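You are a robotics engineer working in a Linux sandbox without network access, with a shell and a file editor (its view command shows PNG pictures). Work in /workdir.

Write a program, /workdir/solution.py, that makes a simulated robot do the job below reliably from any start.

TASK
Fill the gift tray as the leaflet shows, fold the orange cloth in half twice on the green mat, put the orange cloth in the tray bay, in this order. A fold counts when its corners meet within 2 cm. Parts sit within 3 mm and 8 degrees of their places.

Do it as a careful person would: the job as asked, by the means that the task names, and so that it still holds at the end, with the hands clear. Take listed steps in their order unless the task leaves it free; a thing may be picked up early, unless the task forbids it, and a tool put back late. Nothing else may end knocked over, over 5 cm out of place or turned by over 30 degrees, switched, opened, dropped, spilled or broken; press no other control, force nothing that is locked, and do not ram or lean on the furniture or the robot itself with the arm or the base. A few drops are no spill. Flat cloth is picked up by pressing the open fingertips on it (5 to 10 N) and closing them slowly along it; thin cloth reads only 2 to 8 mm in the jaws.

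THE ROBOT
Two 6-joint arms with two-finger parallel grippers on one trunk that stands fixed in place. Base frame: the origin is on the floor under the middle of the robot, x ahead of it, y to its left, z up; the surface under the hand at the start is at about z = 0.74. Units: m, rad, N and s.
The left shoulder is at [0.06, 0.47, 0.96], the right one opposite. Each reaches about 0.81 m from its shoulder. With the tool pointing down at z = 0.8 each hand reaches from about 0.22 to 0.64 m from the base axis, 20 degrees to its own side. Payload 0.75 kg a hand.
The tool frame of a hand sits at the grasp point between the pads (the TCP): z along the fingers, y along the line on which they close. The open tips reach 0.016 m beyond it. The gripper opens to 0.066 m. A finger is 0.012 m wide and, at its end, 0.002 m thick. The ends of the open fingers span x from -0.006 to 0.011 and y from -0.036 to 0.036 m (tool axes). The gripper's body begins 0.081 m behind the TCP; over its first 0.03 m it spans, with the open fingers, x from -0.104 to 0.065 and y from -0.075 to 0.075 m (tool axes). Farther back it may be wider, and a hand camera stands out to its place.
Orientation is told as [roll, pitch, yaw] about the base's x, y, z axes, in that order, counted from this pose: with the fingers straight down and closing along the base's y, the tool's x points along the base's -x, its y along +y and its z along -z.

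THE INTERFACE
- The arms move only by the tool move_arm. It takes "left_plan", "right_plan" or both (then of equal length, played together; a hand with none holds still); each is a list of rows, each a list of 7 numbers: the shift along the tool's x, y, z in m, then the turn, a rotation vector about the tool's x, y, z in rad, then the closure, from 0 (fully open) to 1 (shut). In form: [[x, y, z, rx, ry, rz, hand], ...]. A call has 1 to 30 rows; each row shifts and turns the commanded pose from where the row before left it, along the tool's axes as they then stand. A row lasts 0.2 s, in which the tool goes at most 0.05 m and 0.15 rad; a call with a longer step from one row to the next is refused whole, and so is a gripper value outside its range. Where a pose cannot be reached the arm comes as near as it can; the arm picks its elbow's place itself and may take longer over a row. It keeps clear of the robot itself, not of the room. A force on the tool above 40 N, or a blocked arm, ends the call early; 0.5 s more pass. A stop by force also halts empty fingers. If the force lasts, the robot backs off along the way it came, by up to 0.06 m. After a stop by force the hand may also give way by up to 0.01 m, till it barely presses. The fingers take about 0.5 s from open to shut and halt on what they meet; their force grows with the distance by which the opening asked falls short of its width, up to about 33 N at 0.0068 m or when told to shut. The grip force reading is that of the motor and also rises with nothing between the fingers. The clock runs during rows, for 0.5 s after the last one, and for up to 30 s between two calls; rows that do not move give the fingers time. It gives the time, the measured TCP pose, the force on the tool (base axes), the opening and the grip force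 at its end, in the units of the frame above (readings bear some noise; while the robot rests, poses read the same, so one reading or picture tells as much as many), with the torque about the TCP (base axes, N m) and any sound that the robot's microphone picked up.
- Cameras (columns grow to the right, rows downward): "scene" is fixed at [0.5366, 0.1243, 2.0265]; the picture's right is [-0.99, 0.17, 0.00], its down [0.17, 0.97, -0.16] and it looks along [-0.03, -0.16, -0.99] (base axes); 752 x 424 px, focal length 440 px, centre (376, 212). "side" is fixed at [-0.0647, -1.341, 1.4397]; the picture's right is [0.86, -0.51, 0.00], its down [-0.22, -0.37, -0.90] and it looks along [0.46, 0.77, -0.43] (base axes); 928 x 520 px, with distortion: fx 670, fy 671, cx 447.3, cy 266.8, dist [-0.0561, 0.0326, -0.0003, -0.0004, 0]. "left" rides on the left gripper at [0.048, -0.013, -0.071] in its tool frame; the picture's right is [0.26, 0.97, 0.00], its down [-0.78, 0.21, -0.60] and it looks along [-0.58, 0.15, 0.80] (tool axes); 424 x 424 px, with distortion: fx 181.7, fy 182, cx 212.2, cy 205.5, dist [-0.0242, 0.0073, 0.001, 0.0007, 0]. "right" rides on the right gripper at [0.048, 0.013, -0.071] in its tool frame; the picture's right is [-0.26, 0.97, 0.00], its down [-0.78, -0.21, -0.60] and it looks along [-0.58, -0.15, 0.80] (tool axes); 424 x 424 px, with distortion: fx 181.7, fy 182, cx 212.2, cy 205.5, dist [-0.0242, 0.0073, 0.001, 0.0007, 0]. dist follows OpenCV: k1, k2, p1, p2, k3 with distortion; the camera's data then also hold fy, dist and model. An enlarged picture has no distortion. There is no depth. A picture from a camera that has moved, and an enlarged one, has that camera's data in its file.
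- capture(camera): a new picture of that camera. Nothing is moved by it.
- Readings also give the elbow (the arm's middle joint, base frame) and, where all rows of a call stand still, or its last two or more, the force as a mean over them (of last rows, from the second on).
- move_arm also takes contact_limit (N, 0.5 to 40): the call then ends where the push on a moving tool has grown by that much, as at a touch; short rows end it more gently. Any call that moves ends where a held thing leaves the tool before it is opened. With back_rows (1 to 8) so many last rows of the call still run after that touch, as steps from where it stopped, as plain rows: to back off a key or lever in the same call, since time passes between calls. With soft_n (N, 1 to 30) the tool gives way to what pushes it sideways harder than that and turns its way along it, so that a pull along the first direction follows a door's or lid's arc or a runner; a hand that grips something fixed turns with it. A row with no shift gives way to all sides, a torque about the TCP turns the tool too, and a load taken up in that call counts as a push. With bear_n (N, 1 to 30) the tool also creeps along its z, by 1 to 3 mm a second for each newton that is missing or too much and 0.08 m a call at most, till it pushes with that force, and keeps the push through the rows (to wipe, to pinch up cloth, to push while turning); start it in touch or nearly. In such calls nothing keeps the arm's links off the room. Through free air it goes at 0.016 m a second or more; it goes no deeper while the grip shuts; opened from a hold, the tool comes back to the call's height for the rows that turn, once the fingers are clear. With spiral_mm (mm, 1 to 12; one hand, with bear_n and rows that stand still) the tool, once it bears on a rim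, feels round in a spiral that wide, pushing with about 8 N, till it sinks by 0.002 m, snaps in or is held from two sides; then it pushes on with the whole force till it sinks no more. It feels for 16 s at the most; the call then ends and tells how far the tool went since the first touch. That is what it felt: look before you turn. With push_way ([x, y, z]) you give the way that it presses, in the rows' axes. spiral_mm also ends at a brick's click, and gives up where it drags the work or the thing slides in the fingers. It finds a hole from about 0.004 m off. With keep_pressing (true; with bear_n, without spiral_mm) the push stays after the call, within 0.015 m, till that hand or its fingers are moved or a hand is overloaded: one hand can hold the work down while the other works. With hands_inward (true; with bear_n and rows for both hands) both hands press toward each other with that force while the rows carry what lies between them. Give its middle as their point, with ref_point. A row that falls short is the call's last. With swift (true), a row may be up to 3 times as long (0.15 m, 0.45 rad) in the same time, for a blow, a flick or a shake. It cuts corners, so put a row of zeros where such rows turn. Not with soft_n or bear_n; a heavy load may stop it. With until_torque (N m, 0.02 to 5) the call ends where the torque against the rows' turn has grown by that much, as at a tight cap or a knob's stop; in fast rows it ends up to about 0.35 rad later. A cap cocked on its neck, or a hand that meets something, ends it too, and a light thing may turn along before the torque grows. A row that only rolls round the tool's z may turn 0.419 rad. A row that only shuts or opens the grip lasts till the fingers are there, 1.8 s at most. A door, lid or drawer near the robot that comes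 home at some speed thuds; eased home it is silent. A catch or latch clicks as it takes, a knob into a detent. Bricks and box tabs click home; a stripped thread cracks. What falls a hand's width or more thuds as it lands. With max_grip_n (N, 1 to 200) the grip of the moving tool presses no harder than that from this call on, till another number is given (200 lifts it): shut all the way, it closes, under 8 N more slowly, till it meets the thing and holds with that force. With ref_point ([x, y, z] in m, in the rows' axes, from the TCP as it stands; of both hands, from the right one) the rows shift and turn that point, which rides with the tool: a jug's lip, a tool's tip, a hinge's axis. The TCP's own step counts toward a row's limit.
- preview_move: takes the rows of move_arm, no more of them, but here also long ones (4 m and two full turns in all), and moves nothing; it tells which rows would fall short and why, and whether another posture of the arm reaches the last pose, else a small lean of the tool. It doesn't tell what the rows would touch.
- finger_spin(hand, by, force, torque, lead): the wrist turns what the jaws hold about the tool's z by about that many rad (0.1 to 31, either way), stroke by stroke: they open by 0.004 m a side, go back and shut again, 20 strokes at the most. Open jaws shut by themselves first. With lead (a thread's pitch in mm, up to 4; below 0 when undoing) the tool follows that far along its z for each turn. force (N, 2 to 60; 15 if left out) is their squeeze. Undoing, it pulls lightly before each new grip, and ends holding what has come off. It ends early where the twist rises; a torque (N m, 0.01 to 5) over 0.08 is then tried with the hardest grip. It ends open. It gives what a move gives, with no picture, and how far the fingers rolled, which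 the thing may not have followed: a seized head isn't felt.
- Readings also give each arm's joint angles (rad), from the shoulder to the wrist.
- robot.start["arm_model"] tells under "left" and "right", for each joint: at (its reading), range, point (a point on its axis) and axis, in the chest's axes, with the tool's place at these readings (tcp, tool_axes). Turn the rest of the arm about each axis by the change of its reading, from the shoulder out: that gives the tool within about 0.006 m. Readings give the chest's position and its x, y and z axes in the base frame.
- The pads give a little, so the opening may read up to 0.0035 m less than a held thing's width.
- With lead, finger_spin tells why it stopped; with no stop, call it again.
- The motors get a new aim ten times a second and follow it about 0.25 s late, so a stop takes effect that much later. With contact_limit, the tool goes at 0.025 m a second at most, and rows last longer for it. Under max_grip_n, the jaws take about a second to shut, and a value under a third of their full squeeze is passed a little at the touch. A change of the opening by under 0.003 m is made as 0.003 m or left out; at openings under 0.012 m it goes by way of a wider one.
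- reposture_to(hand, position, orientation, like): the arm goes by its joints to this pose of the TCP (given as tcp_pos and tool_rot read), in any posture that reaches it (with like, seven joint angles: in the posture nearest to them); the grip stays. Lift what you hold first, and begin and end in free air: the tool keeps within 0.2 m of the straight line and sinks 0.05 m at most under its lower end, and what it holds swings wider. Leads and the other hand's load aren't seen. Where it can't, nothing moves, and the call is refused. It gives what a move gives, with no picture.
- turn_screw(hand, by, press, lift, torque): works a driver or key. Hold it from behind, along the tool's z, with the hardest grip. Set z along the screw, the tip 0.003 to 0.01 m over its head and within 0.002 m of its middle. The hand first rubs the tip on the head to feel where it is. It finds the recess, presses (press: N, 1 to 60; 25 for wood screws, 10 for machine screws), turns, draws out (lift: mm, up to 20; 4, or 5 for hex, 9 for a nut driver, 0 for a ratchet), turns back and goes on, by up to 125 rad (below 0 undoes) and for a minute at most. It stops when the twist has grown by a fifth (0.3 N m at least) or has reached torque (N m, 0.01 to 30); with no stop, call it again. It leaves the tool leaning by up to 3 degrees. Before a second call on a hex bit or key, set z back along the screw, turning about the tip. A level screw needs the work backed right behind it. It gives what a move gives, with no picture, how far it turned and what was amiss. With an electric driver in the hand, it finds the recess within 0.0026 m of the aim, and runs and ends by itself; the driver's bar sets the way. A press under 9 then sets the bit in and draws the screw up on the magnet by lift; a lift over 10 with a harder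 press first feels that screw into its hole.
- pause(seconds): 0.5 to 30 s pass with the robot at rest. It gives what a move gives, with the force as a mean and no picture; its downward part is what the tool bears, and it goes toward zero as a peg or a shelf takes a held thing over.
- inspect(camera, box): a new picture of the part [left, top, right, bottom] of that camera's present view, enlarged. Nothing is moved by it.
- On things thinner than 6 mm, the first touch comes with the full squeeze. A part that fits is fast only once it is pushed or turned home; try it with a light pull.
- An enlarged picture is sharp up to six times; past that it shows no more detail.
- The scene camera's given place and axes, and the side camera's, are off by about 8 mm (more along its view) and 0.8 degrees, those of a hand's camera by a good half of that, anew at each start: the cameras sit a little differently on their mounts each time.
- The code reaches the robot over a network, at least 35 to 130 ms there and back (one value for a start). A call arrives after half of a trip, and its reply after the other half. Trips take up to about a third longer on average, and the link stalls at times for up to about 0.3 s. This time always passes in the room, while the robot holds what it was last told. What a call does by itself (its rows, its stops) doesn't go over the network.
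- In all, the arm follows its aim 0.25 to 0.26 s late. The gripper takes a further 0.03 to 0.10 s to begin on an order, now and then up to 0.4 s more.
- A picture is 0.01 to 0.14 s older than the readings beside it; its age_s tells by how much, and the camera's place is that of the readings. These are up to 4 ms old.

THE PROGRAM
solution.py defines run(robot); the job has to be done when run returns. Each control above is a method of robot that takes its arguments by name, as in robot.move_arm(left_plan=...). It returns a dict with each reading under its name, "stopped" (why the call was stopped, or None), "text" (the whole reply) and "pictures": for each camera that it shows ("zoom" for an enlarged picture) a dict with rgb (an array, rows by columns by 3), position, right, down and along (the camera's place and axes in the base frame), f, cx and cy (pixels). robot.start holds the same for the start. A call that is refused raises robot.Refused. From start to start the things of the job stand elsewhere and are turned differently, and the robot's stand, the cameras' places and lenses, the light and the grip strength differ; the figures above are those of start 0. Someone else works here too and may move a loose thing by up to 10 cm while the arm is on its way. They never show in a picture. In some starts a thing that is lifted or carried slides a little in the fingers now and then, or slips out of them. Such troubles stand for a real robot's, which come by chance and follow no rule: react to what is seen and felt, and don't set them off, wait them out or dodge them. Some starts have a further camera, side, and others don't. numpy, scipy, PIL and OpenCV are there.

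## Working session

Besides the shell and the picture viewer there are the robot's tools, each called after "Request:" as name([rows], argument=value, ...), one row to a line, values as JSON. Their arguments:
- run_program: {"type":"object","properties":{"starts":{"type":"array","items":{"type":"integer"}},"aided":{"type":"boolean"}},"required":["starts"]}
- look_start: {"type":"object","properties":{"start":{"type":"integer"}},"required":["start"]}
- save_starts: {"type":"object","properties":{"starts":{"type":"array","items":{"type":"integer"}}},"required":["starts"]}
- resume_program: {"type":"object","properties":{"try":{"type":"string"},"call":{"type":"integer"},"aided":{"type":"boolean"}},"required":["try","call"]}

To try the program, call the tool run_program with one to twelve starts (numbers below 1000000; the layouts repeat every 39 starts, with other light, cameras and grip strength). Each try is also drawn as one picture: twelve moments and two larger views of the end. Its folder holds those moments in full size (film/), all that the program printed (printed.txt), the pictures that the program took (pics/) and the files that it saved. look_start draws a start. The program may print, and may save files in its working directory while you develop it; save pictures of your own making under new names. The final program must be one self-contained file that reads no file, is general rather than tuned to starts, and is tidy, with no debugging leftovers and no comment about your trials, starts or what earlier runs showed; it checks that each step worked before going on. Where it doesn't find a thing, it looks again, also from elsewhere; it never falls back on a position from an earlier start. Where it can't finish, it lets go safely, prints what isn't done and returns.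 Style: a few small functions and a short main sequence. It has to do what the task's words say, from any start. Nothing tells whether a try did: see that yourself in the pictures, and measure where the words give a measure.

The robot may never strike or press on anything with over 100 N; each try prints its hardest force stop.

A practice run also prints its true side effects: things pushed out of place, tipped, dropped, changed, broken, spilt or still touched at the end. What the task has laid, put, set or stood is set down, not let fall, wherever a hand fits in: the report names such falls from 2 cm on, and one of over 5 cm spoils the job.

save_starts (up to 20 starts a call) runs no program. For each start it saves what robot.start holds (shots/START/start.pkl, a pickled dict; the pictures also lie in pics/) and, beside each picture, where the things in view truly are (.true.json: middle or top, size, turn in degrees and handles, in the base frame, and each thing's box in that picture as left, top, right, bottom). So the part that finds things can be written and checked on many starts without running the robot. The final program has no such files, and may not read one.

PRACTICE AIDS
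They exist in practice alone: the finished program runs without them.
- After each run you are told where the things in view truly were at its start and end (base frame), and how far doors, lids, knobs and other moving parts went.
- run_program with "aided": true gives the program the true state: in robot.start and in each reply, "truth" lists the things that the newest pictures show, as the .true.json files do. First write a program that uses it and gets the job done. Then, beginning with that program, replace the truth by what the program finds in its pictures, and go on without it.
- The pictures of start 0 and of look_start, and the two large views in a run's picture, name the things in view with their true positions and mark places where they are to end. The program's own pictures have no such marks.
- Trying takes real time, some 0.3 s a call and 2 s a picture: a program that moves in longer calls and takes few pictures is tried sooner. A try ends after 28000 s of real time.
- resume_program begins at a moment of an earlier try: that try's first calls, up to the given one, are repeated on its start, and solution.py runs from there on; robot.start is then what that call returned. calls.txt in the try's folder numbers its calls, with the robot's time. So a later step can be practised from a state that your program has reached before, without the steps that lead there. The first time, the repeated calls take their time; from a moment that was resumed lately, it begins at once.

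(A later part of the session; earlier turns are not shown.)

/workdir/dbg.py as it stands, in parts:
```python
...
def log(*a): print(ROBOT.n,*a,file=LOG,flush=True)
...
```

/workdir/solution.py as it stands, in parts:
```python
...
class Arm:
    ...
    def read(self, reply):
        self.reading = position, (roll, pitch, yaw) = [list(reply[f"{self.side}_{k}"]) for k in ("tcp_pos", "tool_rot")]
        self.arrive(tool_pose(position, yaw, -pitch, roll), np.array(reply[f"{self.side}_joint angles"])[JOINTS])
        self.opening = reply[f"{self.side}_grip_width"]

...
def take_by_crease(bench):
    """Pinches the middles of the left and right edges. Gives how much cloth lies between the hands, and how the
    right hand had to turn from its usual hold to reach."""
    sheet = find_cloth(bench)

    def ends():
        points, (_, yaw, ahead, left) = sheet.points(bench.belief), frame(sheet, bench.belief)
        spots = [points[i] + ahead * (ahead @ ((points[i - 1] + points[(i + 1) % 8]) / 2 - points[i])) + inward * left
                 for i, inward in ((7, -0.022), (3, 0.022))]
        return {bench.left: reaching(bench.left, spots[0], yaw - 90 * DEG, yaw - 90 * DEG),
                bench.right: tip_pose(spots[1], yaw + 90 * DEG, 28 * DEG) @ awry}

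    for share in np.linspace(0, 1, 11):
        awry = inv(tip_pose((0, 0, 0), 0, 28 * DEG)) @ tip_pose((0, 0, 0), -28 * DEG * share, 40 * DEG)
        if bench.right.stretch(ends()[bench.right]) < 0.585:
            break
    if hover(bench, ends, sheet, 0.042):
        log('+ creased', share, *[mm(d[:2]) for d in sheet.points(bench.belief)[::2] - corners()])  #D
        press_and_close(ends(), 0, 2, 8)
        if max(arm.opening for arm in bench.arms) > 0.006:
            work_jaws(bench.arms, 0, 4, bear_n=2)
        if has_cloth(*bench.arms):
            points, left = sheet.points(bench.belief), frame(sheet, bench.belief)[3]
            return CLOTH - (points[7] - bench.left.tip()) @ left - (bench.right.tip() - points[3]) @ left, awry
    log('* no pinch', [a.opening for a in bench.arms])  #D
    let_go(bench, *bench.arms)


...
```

```bash
cd /workdir; python3 - <<'E'
from PIL import Image
import glob
ims=[]
for f in ['runs/168_start4/fit194.jpg','runs/168_start4/fit205.jpg','runs/168_start4/fit216.jpg','runs/168_start4/fit227.jpg','runs/168_start4/fit196.jpg','runs/168_start4/fit207.jpg','runs/168_start4/fit218.jpg','runs/168_start4/fit229.jpg']:
    im=Image.open(f).convert('RGB'); im.thumbnail((480,480)); ims.append(im)
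W=Image.new('RGB',(4*480,2*480))
for i,im in enumerate(ims): W.paste(im,(480*(i%4),480*(i//4)))
W.save('m1.png')
ims=[]
for s in (27,29,2,5):
    fs=sorted(glob.glob('runs/168_start%d/fit*.jpg'%s))
    import re
    L=[l for l in open('runs/168_start%d/log.txt'%s) if '+ creased' in l]
    n=int(L[0].split()[0])
    for k in (n-4,n-2):
        try:
            im=Image.open('runs/168_start%d/fit%03d.jpg'%(s,k)).convert('RGB'); im.thumbnail((480,480)); ims.append(im)
        except Exception as e: print(e)
W=Image.new('RGB',(4*480,2*480))
for i,im in enumerate(ims): W.paste(im,(480*(i//2),480*(i%2)))
W.save('m2.png')
E
for s in 2 3 4 5 6 8 14 19 25 27 28 29; do n=$(grep -a "+ creased" runs/168_start$s/log.txt | head -1 | cut -d' ' -f1); echo "$s: $(sed -n "$((n)),$((n+5))p" runs/168_start$s/calls.txt | awk '{printf "%s ", $2}')  $(grep -a "^$((n-2)) sight" runs/168_start$s/log.txt | grep -o ' d .*')"; done
```

```text
2: 262.7 264.5 265.7 266.9 271.3 275.6    d [-0.8  0.   0.4] [-0.2 -0.1  0.1] tip [398.5 232.3 831.7] 
3: 243.1 245.0 246.2 247.3 254.7 259.4    d [-1.1 -0.3 -0.1] [ 0.1 -0.  -0.1] tip [427.  279.3 828.3] 
4: 286.2 288.0 289.4 290.6 308.6 310.4    d [ 1.9 -0.5  0.1] [-0.2  0.3  0.1] tip [470.7 408.2 829.6] 
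5: 363.9 365.8 367.0 368.3 372.7 377.2    d [ 0.1  0.1 -0. ] [-0.3 -0.   0.1] tip [439.9 248.9 828.5] 
6: 284.2 286.1 287.3 288.5 303.7 308.7    d [ 0.4 -1.3 -0.6] [-0.1  0.3  0. ] tip [463.7 401.5 830.9] 
8: 300.1 301.9 303.2 304.4 308.2 312.3    d [ 1.5 -2.2 -0. ] [0.  0.3 0.2] tip [433.1 290.9 831.7] 
14: 284.4 286.2 287.4 288.6 292.6 297.1    d [ 0.8 -0.4 -0.8] [ 0.2 -0.2 -0. ] tip [396.4 313.1 828.2] 
19: 297.9 299.7 300.9 302.1 307.3 311.6    d [ 1.3 -0.5  0. ] [0.  0.1 0. ] tip [389.  293.7 828.7] 
25: 319.7 321.6 322.8 324.1 327.5 331.8    d [ 0.4  1.1 -0.1] [ 0.1  0.  -0.1] tip [383.1 267.4 831.1] 
27: 337.5 339.3 340.5 341.6 346.2 347.6    d [-1.4  2.2 -0.8] [ 0.  -0.1 -0.1] tip [485.2 174.1 833. ] 
28: 298.8 300.6 301.9 303.1 305.9 310.6    d [ 0.5 -0.6 -1.2] [-0.  -0.  -0.2] tip [389.9 312.7 832.6] 
29: 258.6 260.4 261.7 263.0 270.2 272.1    d [-1.   1.  -0.4] [0.1 0.2 0.1] tip [404.3 311.5 831.4] 
```

View /workdir/m1.png

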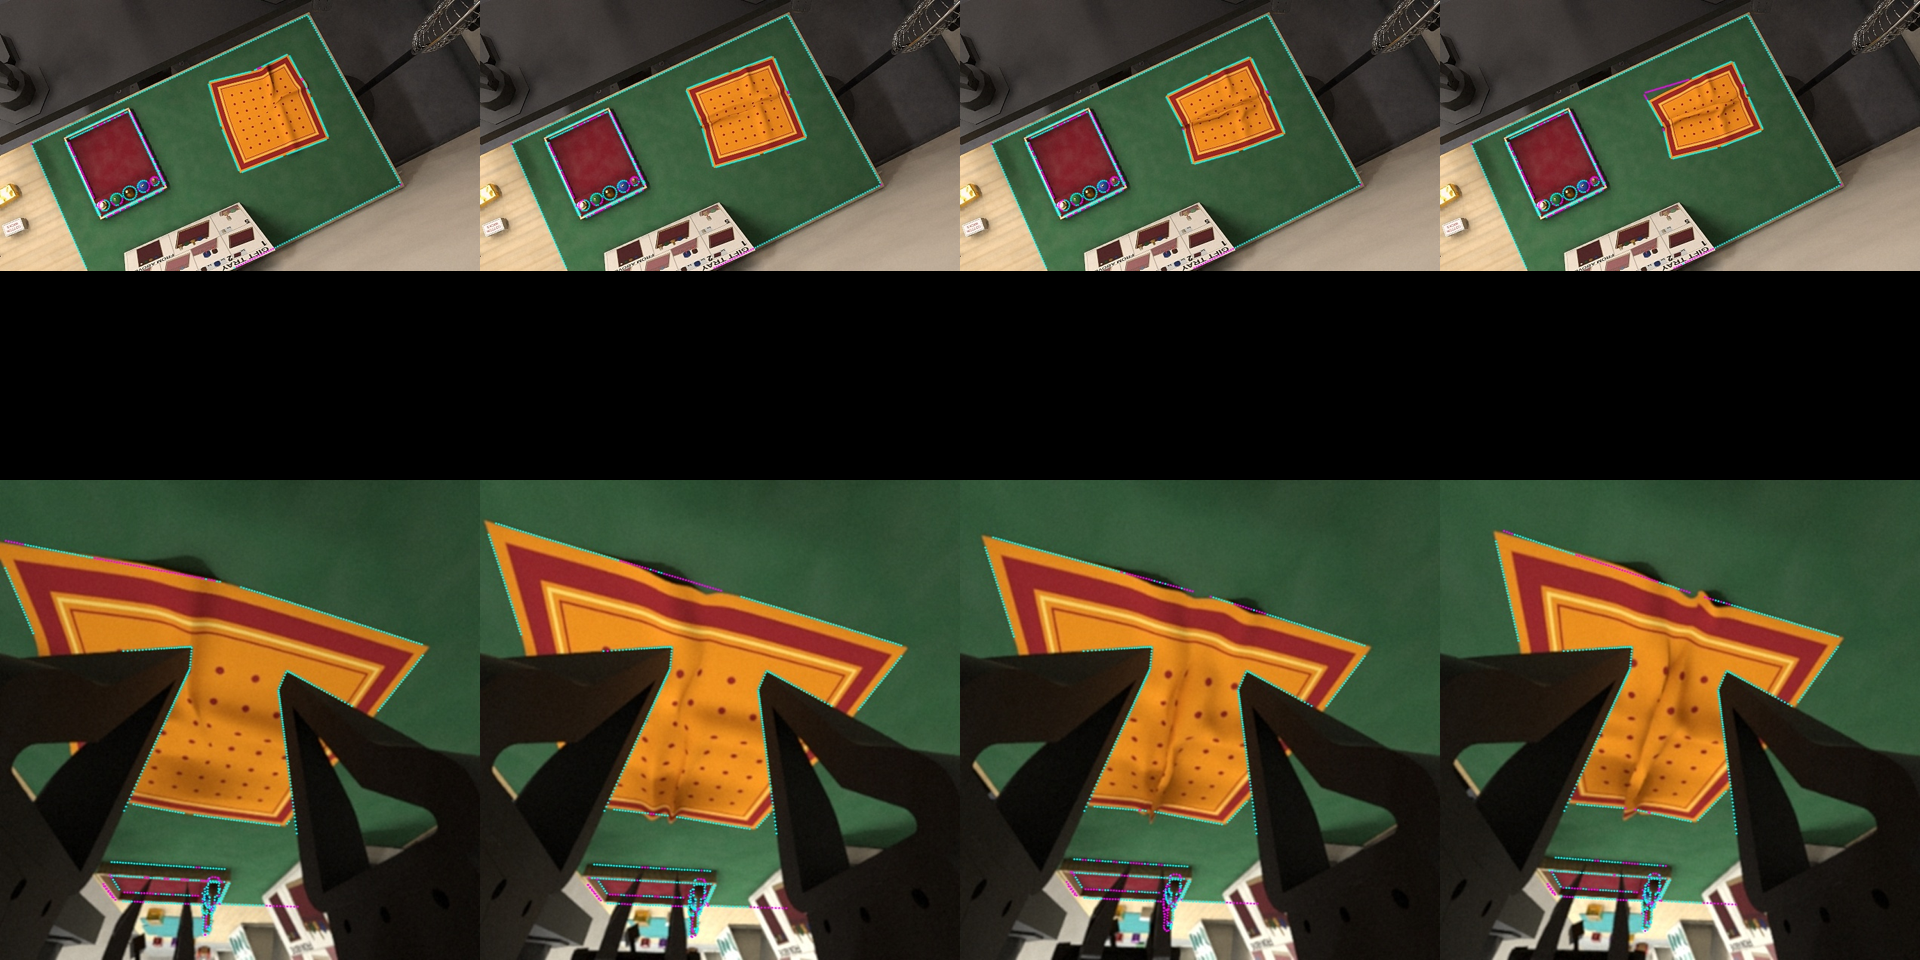

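View /workdir/m2.png

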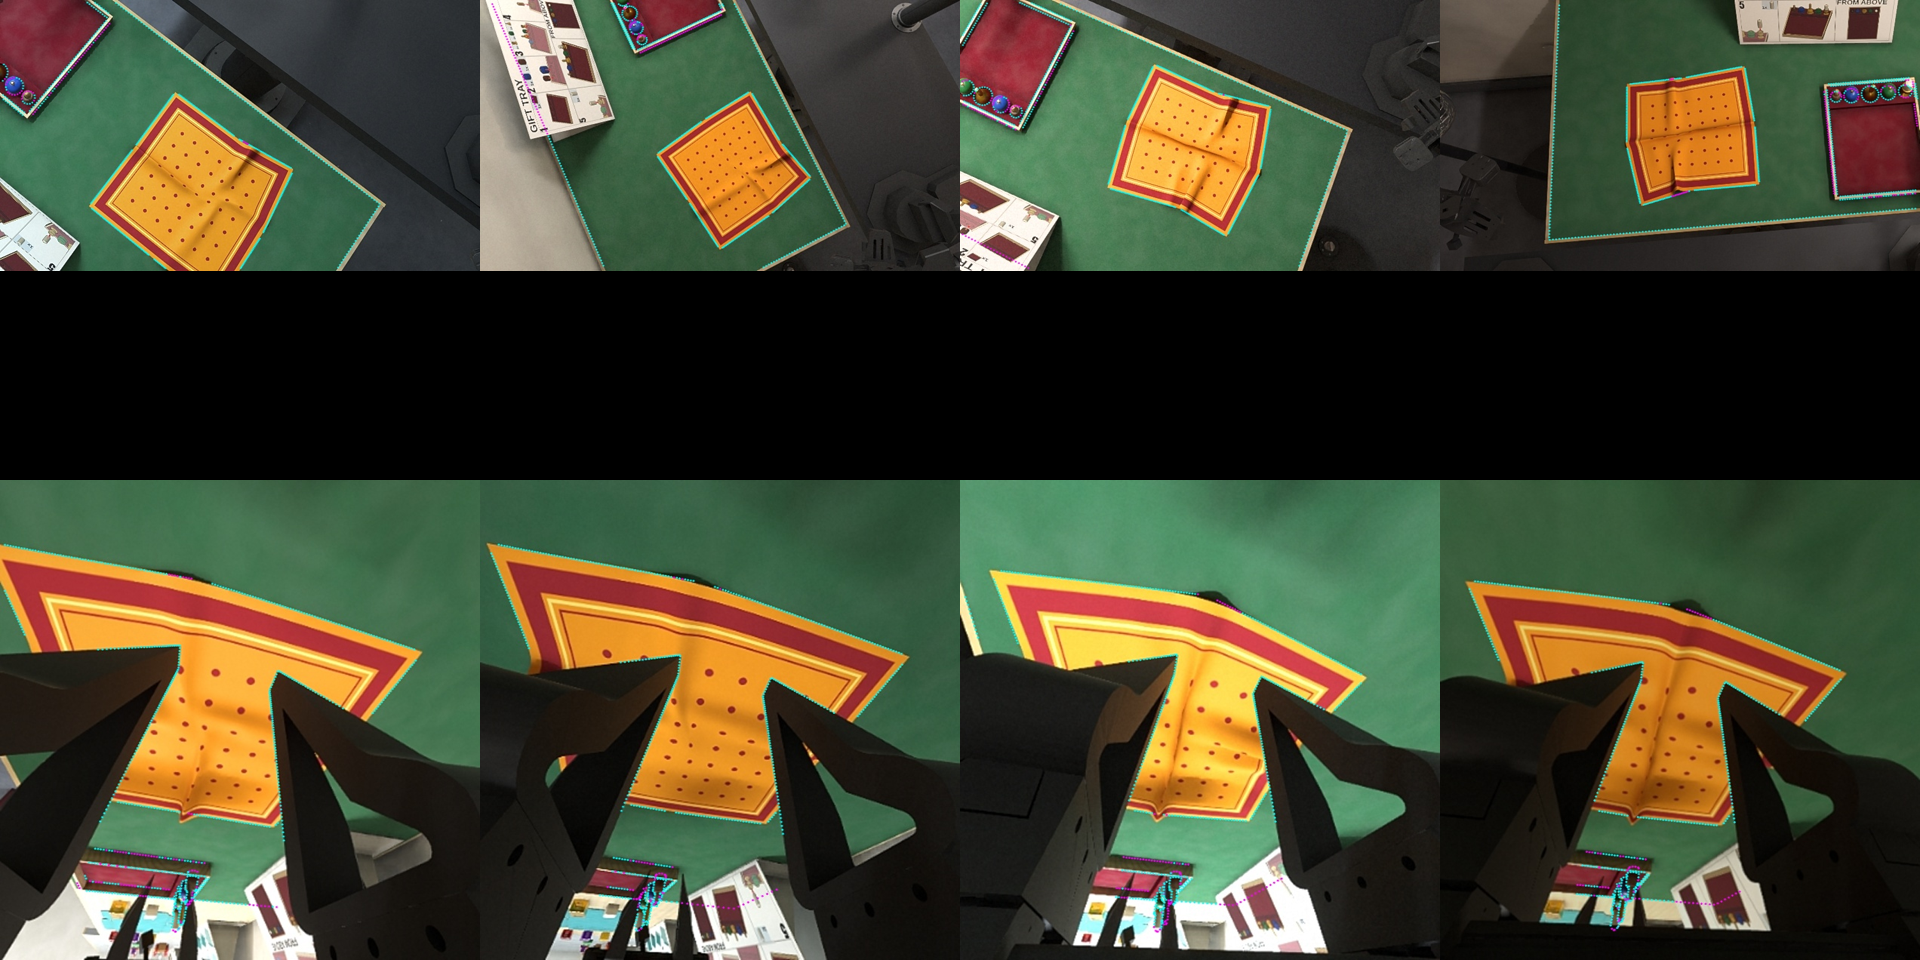

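```bash
cd /workdir; python3 - <<'E'
import glob,re,os
rows=[]
for d in sorted(glob.glob('runs/*_start*'),key=lambda d:(int(os.path.basename(d).split('_')[0]),d)):
    try: s=open(d+'/solution.py').read(); L=open(d+'/log.txt',errors='ignore').read()
    except: continue
    if 'FOLD1' not in L: continue
    m=re.findall(r'press_and_close\((?:ends|middle)\(\)[^\n]*',s)
    f=[l for l in L.split('\n') if '* FOLD1' in l]
    if not f: continue
    sp=re.findall(r'\) \((-?\d+),(-?\d+),-?\d+\)',f[0])
    rows.append((os.path.basename(d),tuple(x[16:] for x in m),L.count('no pinch'),sp))
last=None
for r in rows:
    if r[1]!=last: print('\n##',r[1]); last=r[1]
    print(r[0].replace('_start',':'),'m%d'%r[2] if r[2] else '',' '.join('%s,%s'%x for x in r[3]),end=' | ')
E
echo; grep -n "class Sheet" -A42 src/*.py | cut -c1-170; grep -n "class Fit" -A62 src/a_geom.py | cut -c1-170; grep -n "def rectangle_round" -A12 src/*.py
```

```text
## ('middle(), 0.008, 4, 6)', 'ends(), 0, 2, 8)')
137:0  -4,13 21,11 | 137:16  -1,0 -4,-4 | 137:20  5,6 7,2 | 137:26 m1 -10,7 -11,2 | 137:37  6,3 -6,3 | 137:9  8,-1 5,-5 | 138:0  -3,6 -3,1 | 138:2 m1 -21,10 -5,6 | 138:21  0,2 -9,1 | 138:26  12,6 -1,-4 | 138:30  7,2 0,0 | 138:37  1,8 0,1 | 145:10  -8,12 10,12 | 145:2  -3,5 -6,4 | 145:26  -3,7 4,6 | 145:3 m1 -1,11 6,7 | 145:30  -6,7 -7,-2 | 145:37  3,5 9,6 | 145:4  1,5 9,5 | 145:5  7,3 2,3 | 145:6  -8,9 -2,10 | 145:7  0,8 2,1 | 145:8  2,5 5,6 | 157:12  3,1 -5,-1 | 157:15  8,3 -1,-2 | 157:17  9,0 -3,-3 | 157:20  2,6 4,5 | 157:21  4,3 -4,1 | 157:24 m1 -7,6 0,5 | 157:26 m1 -6,3 -7,-1 | 157:32  -4,3 -2,-1 | 157:35  -3,10 12,11 | 157:8 m1 -3,5 1,4 | 157:9  4,-3 -4,-1 | 167:0  -2,5 2,4 | 167:1  -1,5 -10,1 | 167:11 m1 6,10 14,8 | 167:13  3,0 -8,-1 | 167:14  6,1 -3,-2 | 167:16  -1,12 14,10 | 167:18  1,7 8,6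 | 167:19  -3,6 -2,2 | 167:22  -2,6 7,6 | 167:23  5,-1 -8,0 | 167:25 m1 -3,5 -1,4 | 167:9  2,1 -1,-1 | 168:14  -4,6 -5,2 | 168:19  2,1 -2,1 | 168:2  0,4 -2,3 | 168:25  0,2 -3,2 | 168:27 m2 39,-5 7,-10 | 168:28  -3,2 -8,0 | 168:29 m2 -3,9 2,11 | 168:3  -3,8 9,12 | 168:4 m3 32,1 19,-9 | 168:5  0,4 -3,3 | 168:6  0,5 -6,4 | 168:8  0,13 20,13 | 
src/a_geom.py:250:class Sheet:
src/a_geom.py-251-    """The cloth's outline: a ring of points, with the numbers x, y, yaw and how far each point is off its place."""
src/a_geom.py-252-
src/a_geom.py-253-    def __init__(self, belief, place, ring, sigma, play):
src/a_geom.py-254-        self.name, self.ring = f"cloth of {len(ring)}", np.array(ring, float)
src/a_geom.py-255-        belief.reset(self.name, np.r_[place, np.zeros(self.ring.size)], np.r_[sigma, np.full(self.ring.size, play)])
src/a_geom.py-256-        self.hems = [Hem(self, i) for i in range(len(ring))]
src/a_geom.py-257-
src/a_geom.py-258-    def points(self, state):
src/a_geom.py-259-        x, y, yaw, *off = state[self.name]
src/a_geom.py-260-        flat = self.ring + np.reshape(off, (-1, 2))
src/a_geom.py-261-        return carry(pose((x, y, TABLE), UP * yaw), np.c_[flat, np.zeros(len(flat))])
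src/a_geom.py-262-
src/a_geom.py-263-
src/a_geom.py-264-class Hem:
src/a_geom.py-265-    """The cloth's edge from one point of its outline to the next."""
src/a_geom.py-266-    ROWS = chain(np.linspace((0.04, 0, 0.002), (0.96, 0, 0.002), 16), WARM)
src/a_geom.py-267-
src/a_geom.py-268-    def __init__(self, sheet, index):
src/a_geom.py-269-        self.sheet, self.index, self.keys = sheet, index, [sheet.name]
src/a_geom.py-270-
src/a_geom.py-271-    def pose(self, state):
src/a_geom.py-272-        start, end = np.roll(self.sheet.points(state), -self.index, 0)[:2]
src/a_geom.py-273-        T = pose(start)
src/a_geom.py-274-        T[:3, 0] = end - start
src/a_geom.py-275-        return T
src/a_geom.py-276-
src/a_geom.py-277-    def edges(self, eye):
src/a_geom.py-278-        return self.ROWS
src/a_geom.py-279-
src/a_geom.py-280-
src/a_geom.py-281-def in_fingers(points, opening, margin):
src/a_geom.py-282-    """Which points of the tool's frame lie within margin of a finger."""
src/a_geom.py-283-    x, y, z = points[..., 0], abs(points[..., 1]) - opening / 2, points[..., 2]
src/a_geom.py-284-    levels = [-0.081, -0.045, -0.028, -0.015, 0.0175]
src/a_geom.py-285-    return ((z < 0.0175 + margin) & (z > -0.081)
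src/a_geom.py-286-            & (x > np.interp(z, levels, [-0.026, -0.023, -0.017, -0.0125, -0.0015]) - margin)
src/a_geom.py-287-            & (x < np.interp(z, levels, [0.026, 0.025, 0.019, 0.015, 0.0085]) + margin)
src/a_geom.py-288-            & (y > np.interp(z, levels, [0.002, 0.005, 0.004, 0.003, 0.0]) - margin)
src/a_geom.py-289-            & (y < np.interp(z, levels, [0.042, 0.042, 0.031, 0.015, 0.002]) + margin))
src/a_geom.py-290-
src/a_geom.py-291-
src/a_geom.py-292-class Fingers:
443:class Fit:
444-    """Matches bodies to a view. support tells the share of each outline that lies on edges; keep() adopts it."""
445-
446-    def __init__(self, belief, view, camera, bodies, covers=(), search=1.0):
447-        self.belief, self.modes = belief, belief.modes(camera.keys + [k for b in bodies for k in b.keys])
448-        self.e, self.information = np.zeros(self.modes.shape[1]), np.eye(self.modes.shape[1])
449-        self.support, self.counts = dict.fromkeys(bodies, 0.0), dict.fromkeys(bodies, 0)
450-        rng = np.random.default_rng(0)
451-        for spread, reach in ((1.2 * search, 0), (0.4 * search, 0), (0, 5), (0, 3), (0, 2)):
452-            self.outline = outline = Outline(view, camera, bodies, covers, belief, self.modes, self.e)
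453-            if len(outline.pixels) < 8:
454-                return
455-            if reach:
456-                self.e, self.information, self.on_edge = fine_match(view, outline, self.e, reach)
457-            elif np.sqrt((outline.slopes ** 2).sum(1).mean()) * spread > 1.5:
458-                self.e = coarse_match(view, outline, self.e, spread, rng)
459-        hits = np.bincount(outline.owner, self.on_edge, len(bodies))
460-        counts = np.bincount(outline.owner, self.on_edge | ~is_black(view.colours(outline.pixels)), len(bodies))
461-        self.support, self.counts = dict(zip(bodies, hits / np.maximum(counts, 1))), dict(zip(bodies, counts))
462-
463-    def state(self):
464-        return self.belief.shifted(self.modes @ self.e)
465-
466-    def keep(self):
467-        self.belief.update(self.state())
468-        self.belief.cov -= self.modes @ (np.eye(len(self.e)) - np.linalg.inv(self.information)) @ self.modes.T
src/c_chart.py:76:def rectangle_round(points):
src/c_chart.py-77-    """x, y, yaw and half sides of the smallest rectangle round the points, with the yaw nearest to 0."""
src/c_chart.py-78-    centre, sides, degrees = cv2.minAreaRect((points[:, :2] / MM).astype(np.float32))
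src/c_chart.py-79-    quarters = round(degrees / 90)
src/c_chart.py-80-    return np.r_[np.array(centre) * MM, (degrees - 90 * quarters) * DEG, np.roll(sides, quarters) * MM / 2]
src/c_chart.py-81-
src/c_chart.py-82-
src/c_chart.py-83-def spot_parts(chart, parts, taken):
src/c_chart.py-84-    """Where the parts stand in a chart: the clearest spots, shared out so that all fit best."""
src/c_chart.py-85-    points = chart.points.reshape(-1, 3)
src/c_chart.py-86-    maps = np.array([chart.likeness(part).ravel() for part in parts])
src/c_chart.py-87-    for point in taken:
src/c_chart.py-88-        maps[:, np.linalg.norm((points - point)[:, :2], axis=1) < 0.024] = 0
```

```bash
cd /workdir; python3 - <<'E'
from PIL import Image, ImageDraw
import re
names=['168_start3','168_start8','167_start16','167_start11','157_start35','145_start10','137_start0','167_start18','167_start22','145_start37','167_start1','167_start13','168_start28','168_start14','168_start19','168_start25','168_start6','167_start9']
W=Image.new('RGB',(6*320,3*320))
for i,nm in enumerate(names):
    T=open('runs/%s/log.txt'%nm,errors='ignore').read().split('\n')
    L=[l for l in T if '+ creased' in l]
    F=[l for l in T if '* FOLD1' in l][0]
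    sp=re.findall(r'\) \((-?\d+),(-?\d+),-?\d+\)',F)
    n=int(L[-1].split()[0])
    sl=[l for l in T if ' sight l' in l and int(l.split()[0])<=n][-1]
    k=int(sl.split()[0])
    calls=[l.split() for l in open('runs/%s/calls.txt'%nm)]
    t={int(c[0]):float(c[1]) for c in calls if c and c[0].isdigit()}
    print(nm,sp,L[-1][4:],sl[sl.index(' d '):], 'close %.1f'%(t[n+4]-t[n+3]))
    try:
        im=Image.open('runs/%s/fit%03d.jpg'%(nm,k)).convert('RGB'); im.thumbnail((320,320)); ImageDraw.Draw(im).text((3,3),nm+str(sp))
        W.paste(im,(320*(i%6),320*(i//6)))
    except Exception as e: print(e)
W.save('m1.png')
E
```

```text
168_start3 [('-3', '8'), ('9', '12')] + creased 0.0 (5,2) (4,-1) (4,-1) (3,-1)  d [-1.1 -0.3 -0.1] [ 0.1 -0.  -0.1] tip [427.  279.3 828.3]  close 7.4
168_start8 [('0', '13'), ('20', '13')] + creased 0.0 (-2,-1) (0,-2) (-1,2) (-6,3)  d [ 1.5 -2.2 -0. ] [0.  0.3 0.2] tip [433.1 290.9 831.7]  close 3.8
167_start16 [('-1', '12'), ('14', '10')] + creased 0.0 (1,0) (1,-2) (1,-1) (1,1)  d [ 1.2 -1.2 -0.2] [-0.  -0.   0.2] tip [451.5 406.8 831.1]  close 3.4
167_start11 [('6', '10'), ('14', '8')] + creased 0.0 (-3,2) (-2,-1) (-1,-3) (-1,-1)  d [-1.8 -1.3  0.7] [-0.4  0.2  0.2] tip [384.  281.5 829.6] AMISS ['tray'] close 10.2
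157_start35 [('-3', '10'), ('12', '11')] + creased 0.0 (-7,4) (-6,2) (-5,4) (-8,5)  d [-0.4  0.2 -0.2] [0.1 0.  0.1] tip [445.8 275.5 829.2]  close 4.8
145_start10 [('-8', '12'), ('10', '12')] + creased 0.0 (-2,1) (-5,-2) (-3,-4) (-2,-3)  d [-0.6  1.4 -0.8] [-0.1 -0.1 -0. ] tip [390.5 291.5 829.1]  close 9.2
137_start0 [('-4', '13'), ('21', '11')] + creased 0.0 (-4,3) (-3,0) (-2,2) (-3,3)  d [ 2. -0. -1.] [-0.3  0.2  0. ] tip [409.  302.2 831.3]  close 2.4
167_start18 [('1', '7'), ('8', '6')] + creased 0.0 (1,0) (-2,-1) (-1,-2) (-1,-1)  d [ 0.5 -1.7 -0.2] [ 0.  -0.   0.1] tip [442.5 288.6 831. ]  close 4.2
167_start22 [('-2', '6'), ('7', '6')] + creased 0.0 (-2,2) (-3,-1) (-3,-1) (-3,0)  d [ 0.3  1.7 -1. ] [ 0.  -0.2  0. ] tip [423.8 308.9 833.5]  close 4.2
145_start37 [('3', '5'), ('9', '6')] + creased 0.0 (-3,5) (-2,2) (0,4) (-3,8)  d [-0.5  0.3 -0.5] [ 0.2 -0.1  0. ] tip [491.1 300.4 833.1]  close 4.9
167_start1 [('-1', '5'), ('-10', '1')] + creased 0.0 (13,-1) (10,-1) (10,-5) (12,-2)  d [-5.2  1.  -0.7] [-0.3  0.4 -0.2] tip [503.6 348.8 832.8]  close 8.8
167_start13 [('3', '0'), ('-8', '-1')] + creased 0.0 (5,1) (4,0) (5,0) (3,0)  d [ 0.4  0.7 -0.7] [ 0.2 -0.  -0. ] tip [419.3 308.  830.9]  close 9.9
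168_start28 [('-3', '2'), ('-8', '0')] + creased 0.0 (2,2) (-2,0) (0,-4) (2,-2)  d [ 0.5 -0.6 -1.2] [-0.  -0.  -0.2] tip [389.9 312.7 832.6]  close 2.8
168_start14 [('-4', '6'), ('-5', '2')] + creased 0.0 (0,0) (-1,-2) (0,-2) (-2,0)  d [ 0.8 -0.4 -0.8] [ 0.2 -0.2 -0. ] tip [396.4 313.1 828.2]  close 4.0
168_start19 [('2', '1'), ('-2', '1')] + creased 0.0 (10,0) (9,-2) (9,-2) (9,-1)  d [ 1.3 -0.5  0. ] [0.  0.1 0. ] tip [389.  293.7 828.7]  close 5.2
168_start25 [('0', '2'), ('-3', '2')] + creased 0.0 (3,5) (2,3) (3,4) (-1,5)  d [ 0.4  1.1 -0.1] [ 0.1  0.  -0.1] tip [383.1 267.4 831.1]  close 3.4
168_start6 [('0', '5'), ('-6', '4')] + creased 0.0 (-5,2) (-5,0) (-5,1) (-6,3)  d [ 0.4 -1.3 -0.6] [-0.1  0.3  0. ] tip [463.7 401.5 830.9]  close 15.2
167_start9 [('2', '1'), ('-1', '-1')] + creased 0.5 (-2,1) (-3,-1) (-2,-2) (-2,-2)  d [ 0.7  0.4 -0.1] [-0.2  0.  -0.2] tip [394.3 384.  829.3]  close 14.4
```

View /workdir/m1.png

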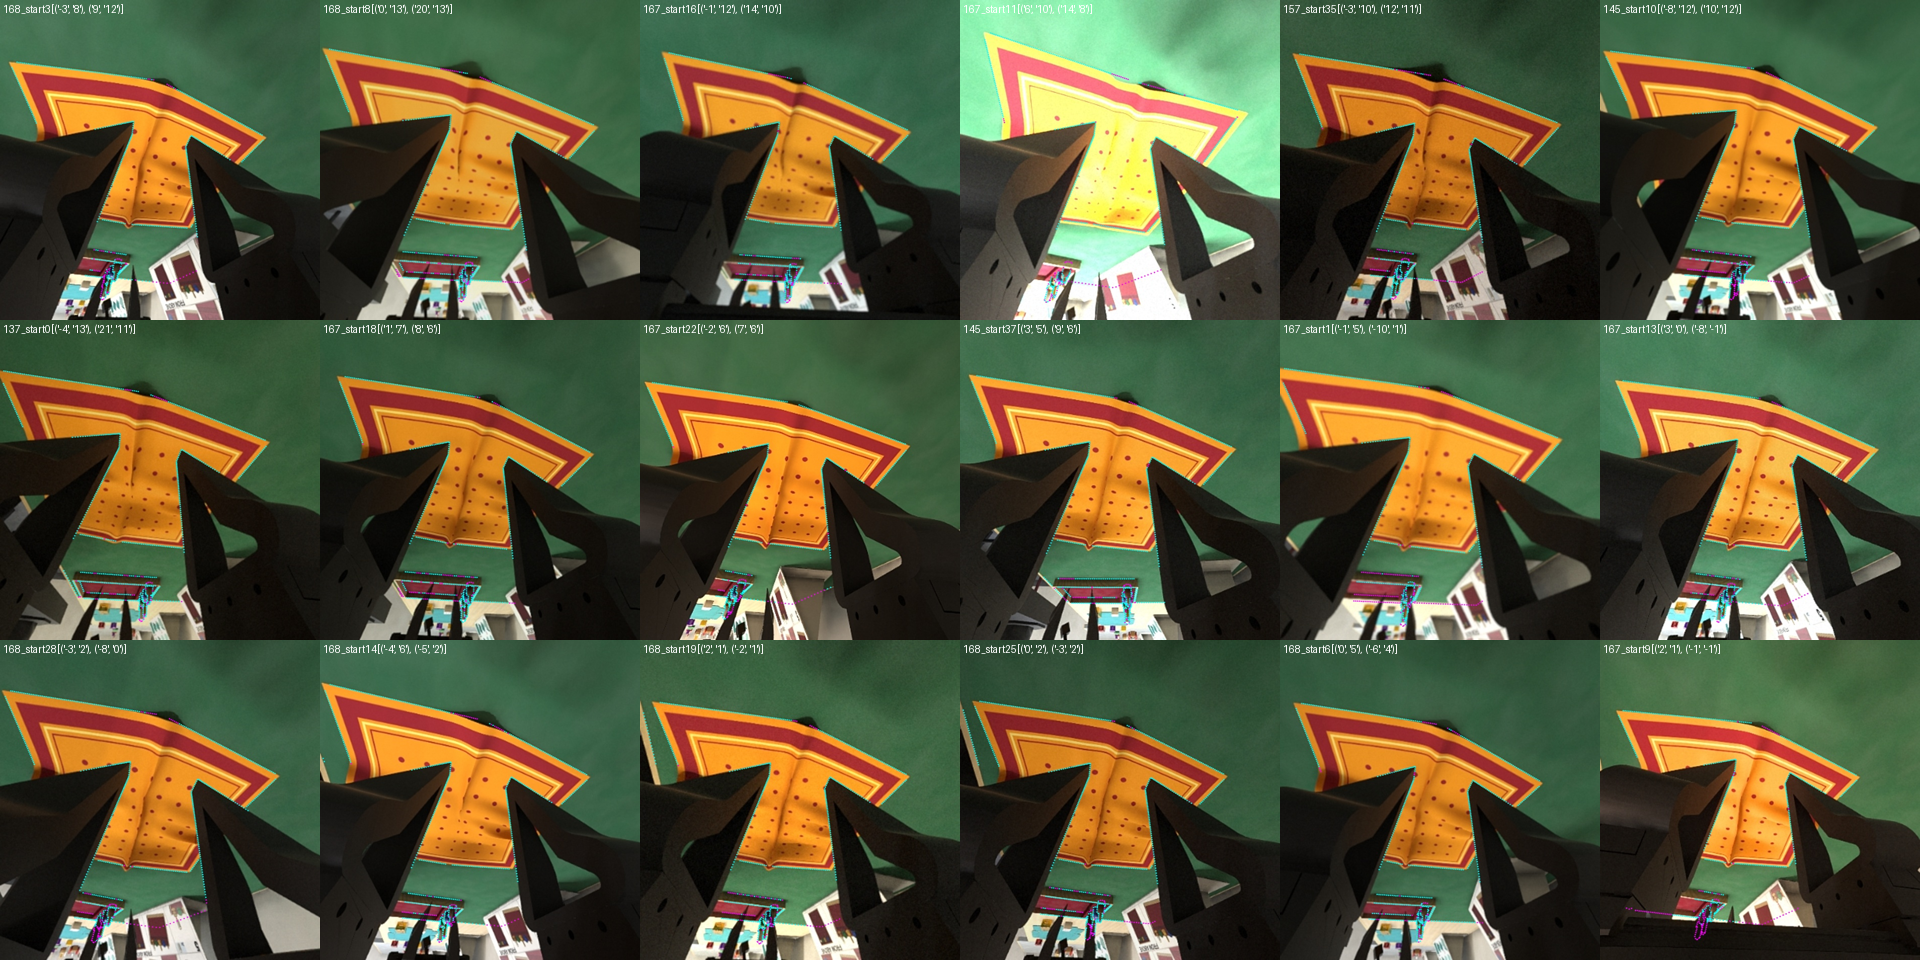

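```bash
cd /workdir; grep -n "^def run" -A22 runs/157_start8/solution.py | cut -c1-160; grep -n "^def run" -A16 runs/145_start8/solution.py| cut -c1-160; cat mk.sh; ls src; cat src/dbg*.py src/*debug*.py 2>/dev/null | cut -c1-200 | head -120; ls -ld --time-style=full-iso runs/137_start0 runs/136* runs/138_start0 runs/145_start2 runs/144* | cut -c30-
```

```text
1421:def run(robot):
1422-    bench = begin(robot)  #D
1423-    try:
1424-        bench.park(*bench.arms)
1425-        bench.survey()
1426-        fill_tray(bench)
1427-        fold_cloth(bench)
1428-        stow_cloth(bench)
1429-    except (Trouble, robot.Refused) as trouble:
1430-        print("Not done:", trouble)
1431-    tray_state(bench); stars(False)  #D
1432-
1433-
1434-import pickle,time
1435-np.set_printoptions(suppress=True,linewidth=200)
1436-NAMES={'incense stand':'stand','blue powder jar':'blue jar','brass bell':'bell','green powder jar':'green jar','brass candlestick':'candlestick','white can
1437-def draw(view,fit,scale=1):
1438-    im=cv2.resize(view.rgb[:,:,::-1],None,fx=scale,fy=scale,interpolation=cv2.INTER_CUBIC)
1439-    ok=getattr(fit,'on_edge',np.zeros(len(fit.outline.pixels),bool))
1440-    for u,o in zip(fit.outline.pixels,ok): cv2.circle(im,tuple(((u*scale-.5)*16).astype(int)),12,(255,255,0) if o else (255,0,255),-1,cv2.LINE_AA,4)
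1441-    return im
1442-class Counted:
1443-    def __init__(s,robot,start=None,n=0): s._r=robot;s.start=start or robot.start;s.n=n;s.Refused=robot.Refused;s.truth={t['name']:t for t in robot.start.g
1527:def run(robot):
1528-    b=begin(robot);b.park(*b.arms);b.survey()
1529-    x,y=b.belief['tray'][:2]
1530-    for p,yaw,tilt in(((.32,y,.93),0,10),((.38,y+.17,.9),60,0)):
1531-        b.right.go(tool_pose(p,yaw*DEG,tilt*DEG),step=.045);b.sight(b.right)
1532-    try:
1533-        for name in ORDER: cp(b,name);set_part(b,b.parts[name])
1534-        b.park(b.right);cp(b,'filled');fold_cloth(b);stow_cloth(b)
1535-    except Trouble as e: print(e)
1536-    tray_state(b);stars(False)
#!/bin/bash
# usage: [CP=runs/NNN_startS/cp_N.pkl] ./mk.sh files...   (debug build)
cat src/[a-y]_*.py dbg.py "$@" > solution.py
[ -n "$CP" ] && python3 -c "import zlib,base64;print('CP=',repr(base64.b64encode(zlib.compress(open('$CP','rb').read()))))" >> solution.py
python3 -m py_compile solution.py
a_geom.py
b_arm.py
c_chart.py
d_bench.py
e_parts.py
f_cloth.py
g_main.py
 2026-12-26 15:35:18.904234711 +0000 runs/136_start1
 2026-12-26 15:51:39.932276089 +0000 runs/137_start0
 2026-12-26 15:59:55.704297000 +0000 runs/138_start0
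 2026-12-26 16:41:32.432402308 +0000 runs/144_start9
 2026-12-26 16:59:59.492449002 +0000 runs/145_start2
```

```bash
cd /workdir; cut -c1-230 dbg.py | head -90; tail -22 runs/138_start0/solution.py | cut -c1-200; head -12 runs/138_start0/log.txt | cut -c1-150; wc -l runs/138_start0/calls.txt; ls runs | grep -E "^13[78]"; grep -n "^def stance" -A12 src/a_geom.py; grep -n "^def tip_pose" -A6 src/a_geom.py; grep -n "^TIP" src/a_geom.py
```

```text
import pickle,time
np.set_printoptions(suppress=True,linewidth=200)
NAMES={'incense stand':'stand','blue powder jar':'blue jar','brass bell':'bell','green powder jar':'green jar','brass candlestick':'candlestick','white candle':'candle','stubby incense stick':'stick'}
def draw(view,fit,scale=1):
    im=cv2.resize(view.rgb[:,:,::-1],None,fx=scale,fy=scale,interpolation=cv2.INTER_CUBIC)
    ok=getattr(fit,'on_edge',np.zeros(len(fit.outline.pixels),bool))
    for u,o in zip(fit.outline.pixels,ok): cv2.circle(im,tuple(((u*scale-.5)*16).astype(int)),12,(255,255,0) if o else (255,0,255),-1,cv2.LINE_AA,4)
    return im
class Counted:
    def __init__(s,robot,start=None,n=0): s._r=robot;s.start=start or robot.start;s.n=n;s.Refused=robot.Refused;s.truth={t['name']:t for t in robot.start.get('truth',[])}
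    def __getattr__(s,k):
        if k.startswith('__'): raise AttributeError(k)
        f=getattr(s._r,k)
        def g(**kw):
            s.n+=1;r=f(**kw);s.truth.update({t['name']:t for t in r.get('truth',[])})
            if r.get('stopped'): log('STOP',r['stopped'][:70],mm(r['left_tcp_pos']),mm(r['right_tcp_pos']))
            if k=='move_arm' and not r.get('stopped') and any(w in r['text'] for w in('short','could not','reach')): log('STOP? ',' | '.join(l for l in r['text'].split('\n') if any(w in l for w in('short','could not','reach')))[:3
            return r
        return g
    def __getstate__(s): return dict(n=s.n)
    def __setstate__(s,d): s.__dict__.update(d)
LOG=open('log.txt','w');ROBOT=None
def log(*a): print(ROBOT.n,*a,file=LOG,flush=True)
def nm(b): return 'h%d'%b.index if hasattr(b,'index') else getattr(b,'name',None) or (b.keys[0] if b.keys else 'fing')
_sight=Bench.sight
def sight(s,arm,*a,**k):
    before=arm.true();out=_sight(s,arm,*a,**k);v,F=s.last;d=six(inv(before)@arm.true());s.last=None
    cv2.imwrite('fit%03d.jpg'%ROBOT.n,draw(v,F,1.5))
    log('sight',arm.side[0],' '.join('%s%.1f(%d)'%(nm(b)[:7],F.support[b],F.counts[b]) for b in F.support if F.counts[b]),'d',(d[:3]*1e3).round(1),(d[3:]/DEG).round(1),'tip',(arm.tip()*1e3).round(1),'AMISS '+str([nm(b) for b in ou
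    return out
Bench.sight=sight
def cp(bench,tag=''):
    """state for a resumed try"""
    import copy
    first=bench.overhead.first;slim=copy.copy(first);slim.rgb=slim.smooth=None;bench.overhead.first=slim
    reps=[a.__dict__.pop('reply',None) for a in bench.arms]
    import io
    class P(pickle.Pickler):
        def persistent_id(s,o): return o.__name__ if isinstance(o,type) and o.__name__ in globals() and globals()[o.__name__] is o and o.__module__==Bench.__module__ else None
        def reducer_override(s,o):
            if type(o).__module__==Bench.__module__ and not isinstance(o,type):
                return (type(o).__new__ if False else __import__('copyreg')._reconstructor,(type(o),dict if isinstance(o,dict) else object,{} if isinstance(o,dict) else None),dict(n=o.n) if isinstance(o,Counted) else o.__dict__,No
            return NotImplemented
    with open('cp_%d.pkl'%ROBOT.n,'wb') as f: P(f).dump(bench)
    bench.overhead.first=first;log('checkpoint',tag)
    for a,r in zip(bench.arms,reps): a.reply=r
def begin(robot):
    global ROBOT
    if 'CP' not in globals():
        ROBOT=Counted(robot);return Bench(ROBOT)
    import base64,zlib,io
    class U(pickle.Unpickler):
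        def persistent_load(s,k): return globals()[k]
    bench=U(io.BytesIO(zlib.decompress(base64.b64decode(CP)))).load();ROBOT=bench.robot
    ROBOT.__init__(robot,n=ROBOT.n);return bench

def corners(tag='',fresh=True):
    if fresh: ROBOT.truth.update({t['name']:t for t in ROBOT._r.capture(camera='scene').get('truth',[])});ROBOT.n+=1
    return np.array(ROBOT.truth['orange cloth']['own_corners'])-UP*TABLE if 'orange cloth' in ROBOT.truth else np.zeros((4,3))
def mm(v): return '(%s)'%','.join('%d'%x for x in np.round(np.asarray(v)*1e3))
def pairs(b,tag):
    C=corners();log('*',tag,'right',mm((C[1]+C[2])/2),mm(C[1]-C[2]),'left',mm((C[0]+C[3])/2),mm(C[0]-C[3]),'w',[a.opening for a in b.arms]);return C
def four(b,tag):
    C=corners();log('*' if tag.isupper() else '+',tag,'C3',mm(C[3]),*[mm(C[i]-C[3]) for i in(0,1,2)],'max %d'%(1e3*max(np.linalg.norm(p-q) for p in C for q in C)),'open',ROBOT.truth.get('orange cloth',{}).get('lies_open'),'w',[a.o
def side(P,r):
    global SIDE
    if 'SIDE' not in globals():
        try: SIDE=View(ROBOT.capture(camera='side')['pictures']['side'])
        except Exception: SIDE=None
    if SIDE: ROBOT.inspect(camera='side',box=[int(x) for x in box_round(SIDE,SIDE.stated,np.array(P)+r*np.array([(1,1,0),(1,-1,0),(-1,1,0),(-1,-1,0),(0,0,.7)]))])
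def stars(show=True):
    LOG.flush();show and print(''.join(l[:(340 if 'STOP?' in l else 150)].rstrip()+'\n' for l in open('log.txt') if 'STOP' in l or 'again' in l or '*' in l),end='')
_rows=Arm.rows
def rows_checked(a,path,closures):
    q=a.q;low=9;far=0
    for T in path: q=a.solve(T,q);low=min(low,q[4]);far=max(far,a.stretch(T))
    if low<15*DEG or abs(q[[3,5]]).max()>165*DEG or far>REACH+.012: log('WRIST',a.side,round(low/DEG),round(far,3),np.round(q/DEG))
    return _rows(a,path,closures)
Arm.rows=rows_checked

RN={v:k for k,v in NAMES.items()}
def true_off(b,part,base=None):
    T=ROBOT.truth
    if RN[part.name] not in T: return ''
    t=T[RN[part.name]];tr=T['red-lined gift tray'];w=part.name if part.name in WELLS else SOCKETS[part.name][0]
    home=carry(pose(tr['centre'],UP*(tr['yaw']+90)*DEG),(WELL_X,WELLS[w][0],0))
    z=t['foot_top_z'][0]-TABLE-WELL_FLOOR-(0 if part.name in WELLS else SOCKETS[part.name][1])
    return 'T%s%d'%(mm(np.r_[(np.array(t['centre'])-home)[:2],z]),t['tilt'])
    import copy;keep=copy.deepcopy((dict(b.belief),b.belief.cov))
    for a in goals: b.sight(a,sh.hems)
    rel('seen')
    together(raised(goals, 0.002), step=0.004)
    play({arm: arm.still([arm.closure] * 3) for arm in goals}, bear_n=force);rel('press')
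    for a in goals: a.look()
    work_jaws(goals, opening, rows, bear_n=force);rel('shut')
    for a in goals: a.look()
SHEET=[];_fc=find_cloth
def find_cloth(b): SHEET.append(_fc(b));return SHEET[-1]
def sails(b,awry):
    for h,lf in((.09,-10),(.105,-10),(.105,-20),(.12,-20)):
        T=leaning((.455,-.06,TABLE+h),100,7,lf)@awry;b.right.go(T,step=.012);C=corners();log('* sail',h,lf,'%.3f'%b.right.stretch(T),mm(C[2]),mm(C[1]-C[2]))
def run(robot):
    global BENCH
    BENCH=b=begin(robot);b.park(*b.arms);b.survey()
    x,y=b.belief['tray'][:2]
    for p,yaw,tilt in(((.32,y,.93),0,10),((.38,y+.17,.9),60,0)):
        b.right.go(tool_pose(p,yaw*DEG,tilt*DEG),step=.045);b.sight(b.right)
    b.park(b.right);cp(b,'filled')
    crease(b);span,awry=attempt('',take_by_crease,b);lay_down(b,span,awry);b.awry=awry;cp(b,'fold1');sails(b,awry)
    stars(False)
5 sight r tray1.0(305) fing0.9(162) stand1.0(18) blue ja1.0(71) green j1.0(17) candles1.0(9) stick1.0(24) mat0.7(87) d [4.3 3.3 0.1] [-0.4  0.8 -1.4] 
7 sight r tray0.8(156) fing1.0(162) stand0.9(36) blue ja1.0(69) green j0.9(41) bell0.9(8) candles1.0(19) candle1.0(63) stick0.9(21) mat0.9(105) d [ 2.
8 checkpoint filled
11 sight l fing1.0(179) h01.0(49) h11.0(22) h31.0(10) h41.0(23) h50.9(26) h61.0(24) h71.0(48) mat0.8(175) d [ 1.2 -0.  -0.3] [-2.2 -1.3  2.4] tip [291
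13 sight l tray0.9(263) fing1.0(170) stand0.9(27) blue ja1.0(42) green j0.9(42) bell0.9(37) candles0.8(55) candle0.9(36) stick0.8(22) h11.0(16) h21.0(
14 + flat True (-3,2) (-3,2) (-2,1) (-2,2)
17 * low l 1.6 z12 roll -0.2 w50 C 0 0
18 sight l tray0.8(252) fing1.0(171) stand0.7(37) blue ja0.9(60) green j0.8(66) bell0.8(49) candles0.9(72) candle0.5(48) stick0.7(35) h21.0(29) h31.0(
19 * seen l 0.3 z11 roll -0.2 w50 C 0 0
22 * press l 1.5 z1 roll 0.4 w50 C 1 -0
25 * shut l 1.6 z1 roll 0.5 w8 C 7 -1
32 sight l tray0.8(208) fing1.0(168) stand0.8(24) blue ja1.0(37) green j0.9(36) bell1.0(51) candles0.9(44) candle0.7(31) stick0.6(20) h01.0(26) h21.0(
62 runs/138_start0/calls.txt
137_start0
137_start16
137_start20
137_start26
137_start37
137_start9
138_start0
138_start2
138_start21
138_start26
138_start30
138_start37
86:def stance(T):
87-    """The fingertips' position, yaw, tilt and roll of a tool pose."""
88-    roll, pitch, yaw = Rotation.from_matrix(T[:3, :3] * (-1, 1, -1)).as_euler("xyz")
89-    return np.r_[(T @ TIP)[:3, 3], yaw, -pitch, roll]
90-
91-
92-def shifted(T, by):
93-    return pose(by) @ T
94-
95-
96-def circle(radius, z, n=48):
97-    a = np.linspace(0, 2 * np.pi, n + 1)
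98-    return np.c_[radius * np.cos(a), radius * np.sin(a), np.full(n + 1, z)]
81:def tip_pose(position, yaw=0.0, tilt=0.0, roll=0.0):
82-    """The tool's pose with the middle between its fingertips at position."""
83-    return tool_pose(position, yaw, tilt, roll) @ inv(TIP)
84-
85-
86-def stance(T):
87-    """The fingertips' position, yaw, tilt and roll of a tool pose."""
78:TIP = pose((0.0035, 0, 0.017))
```

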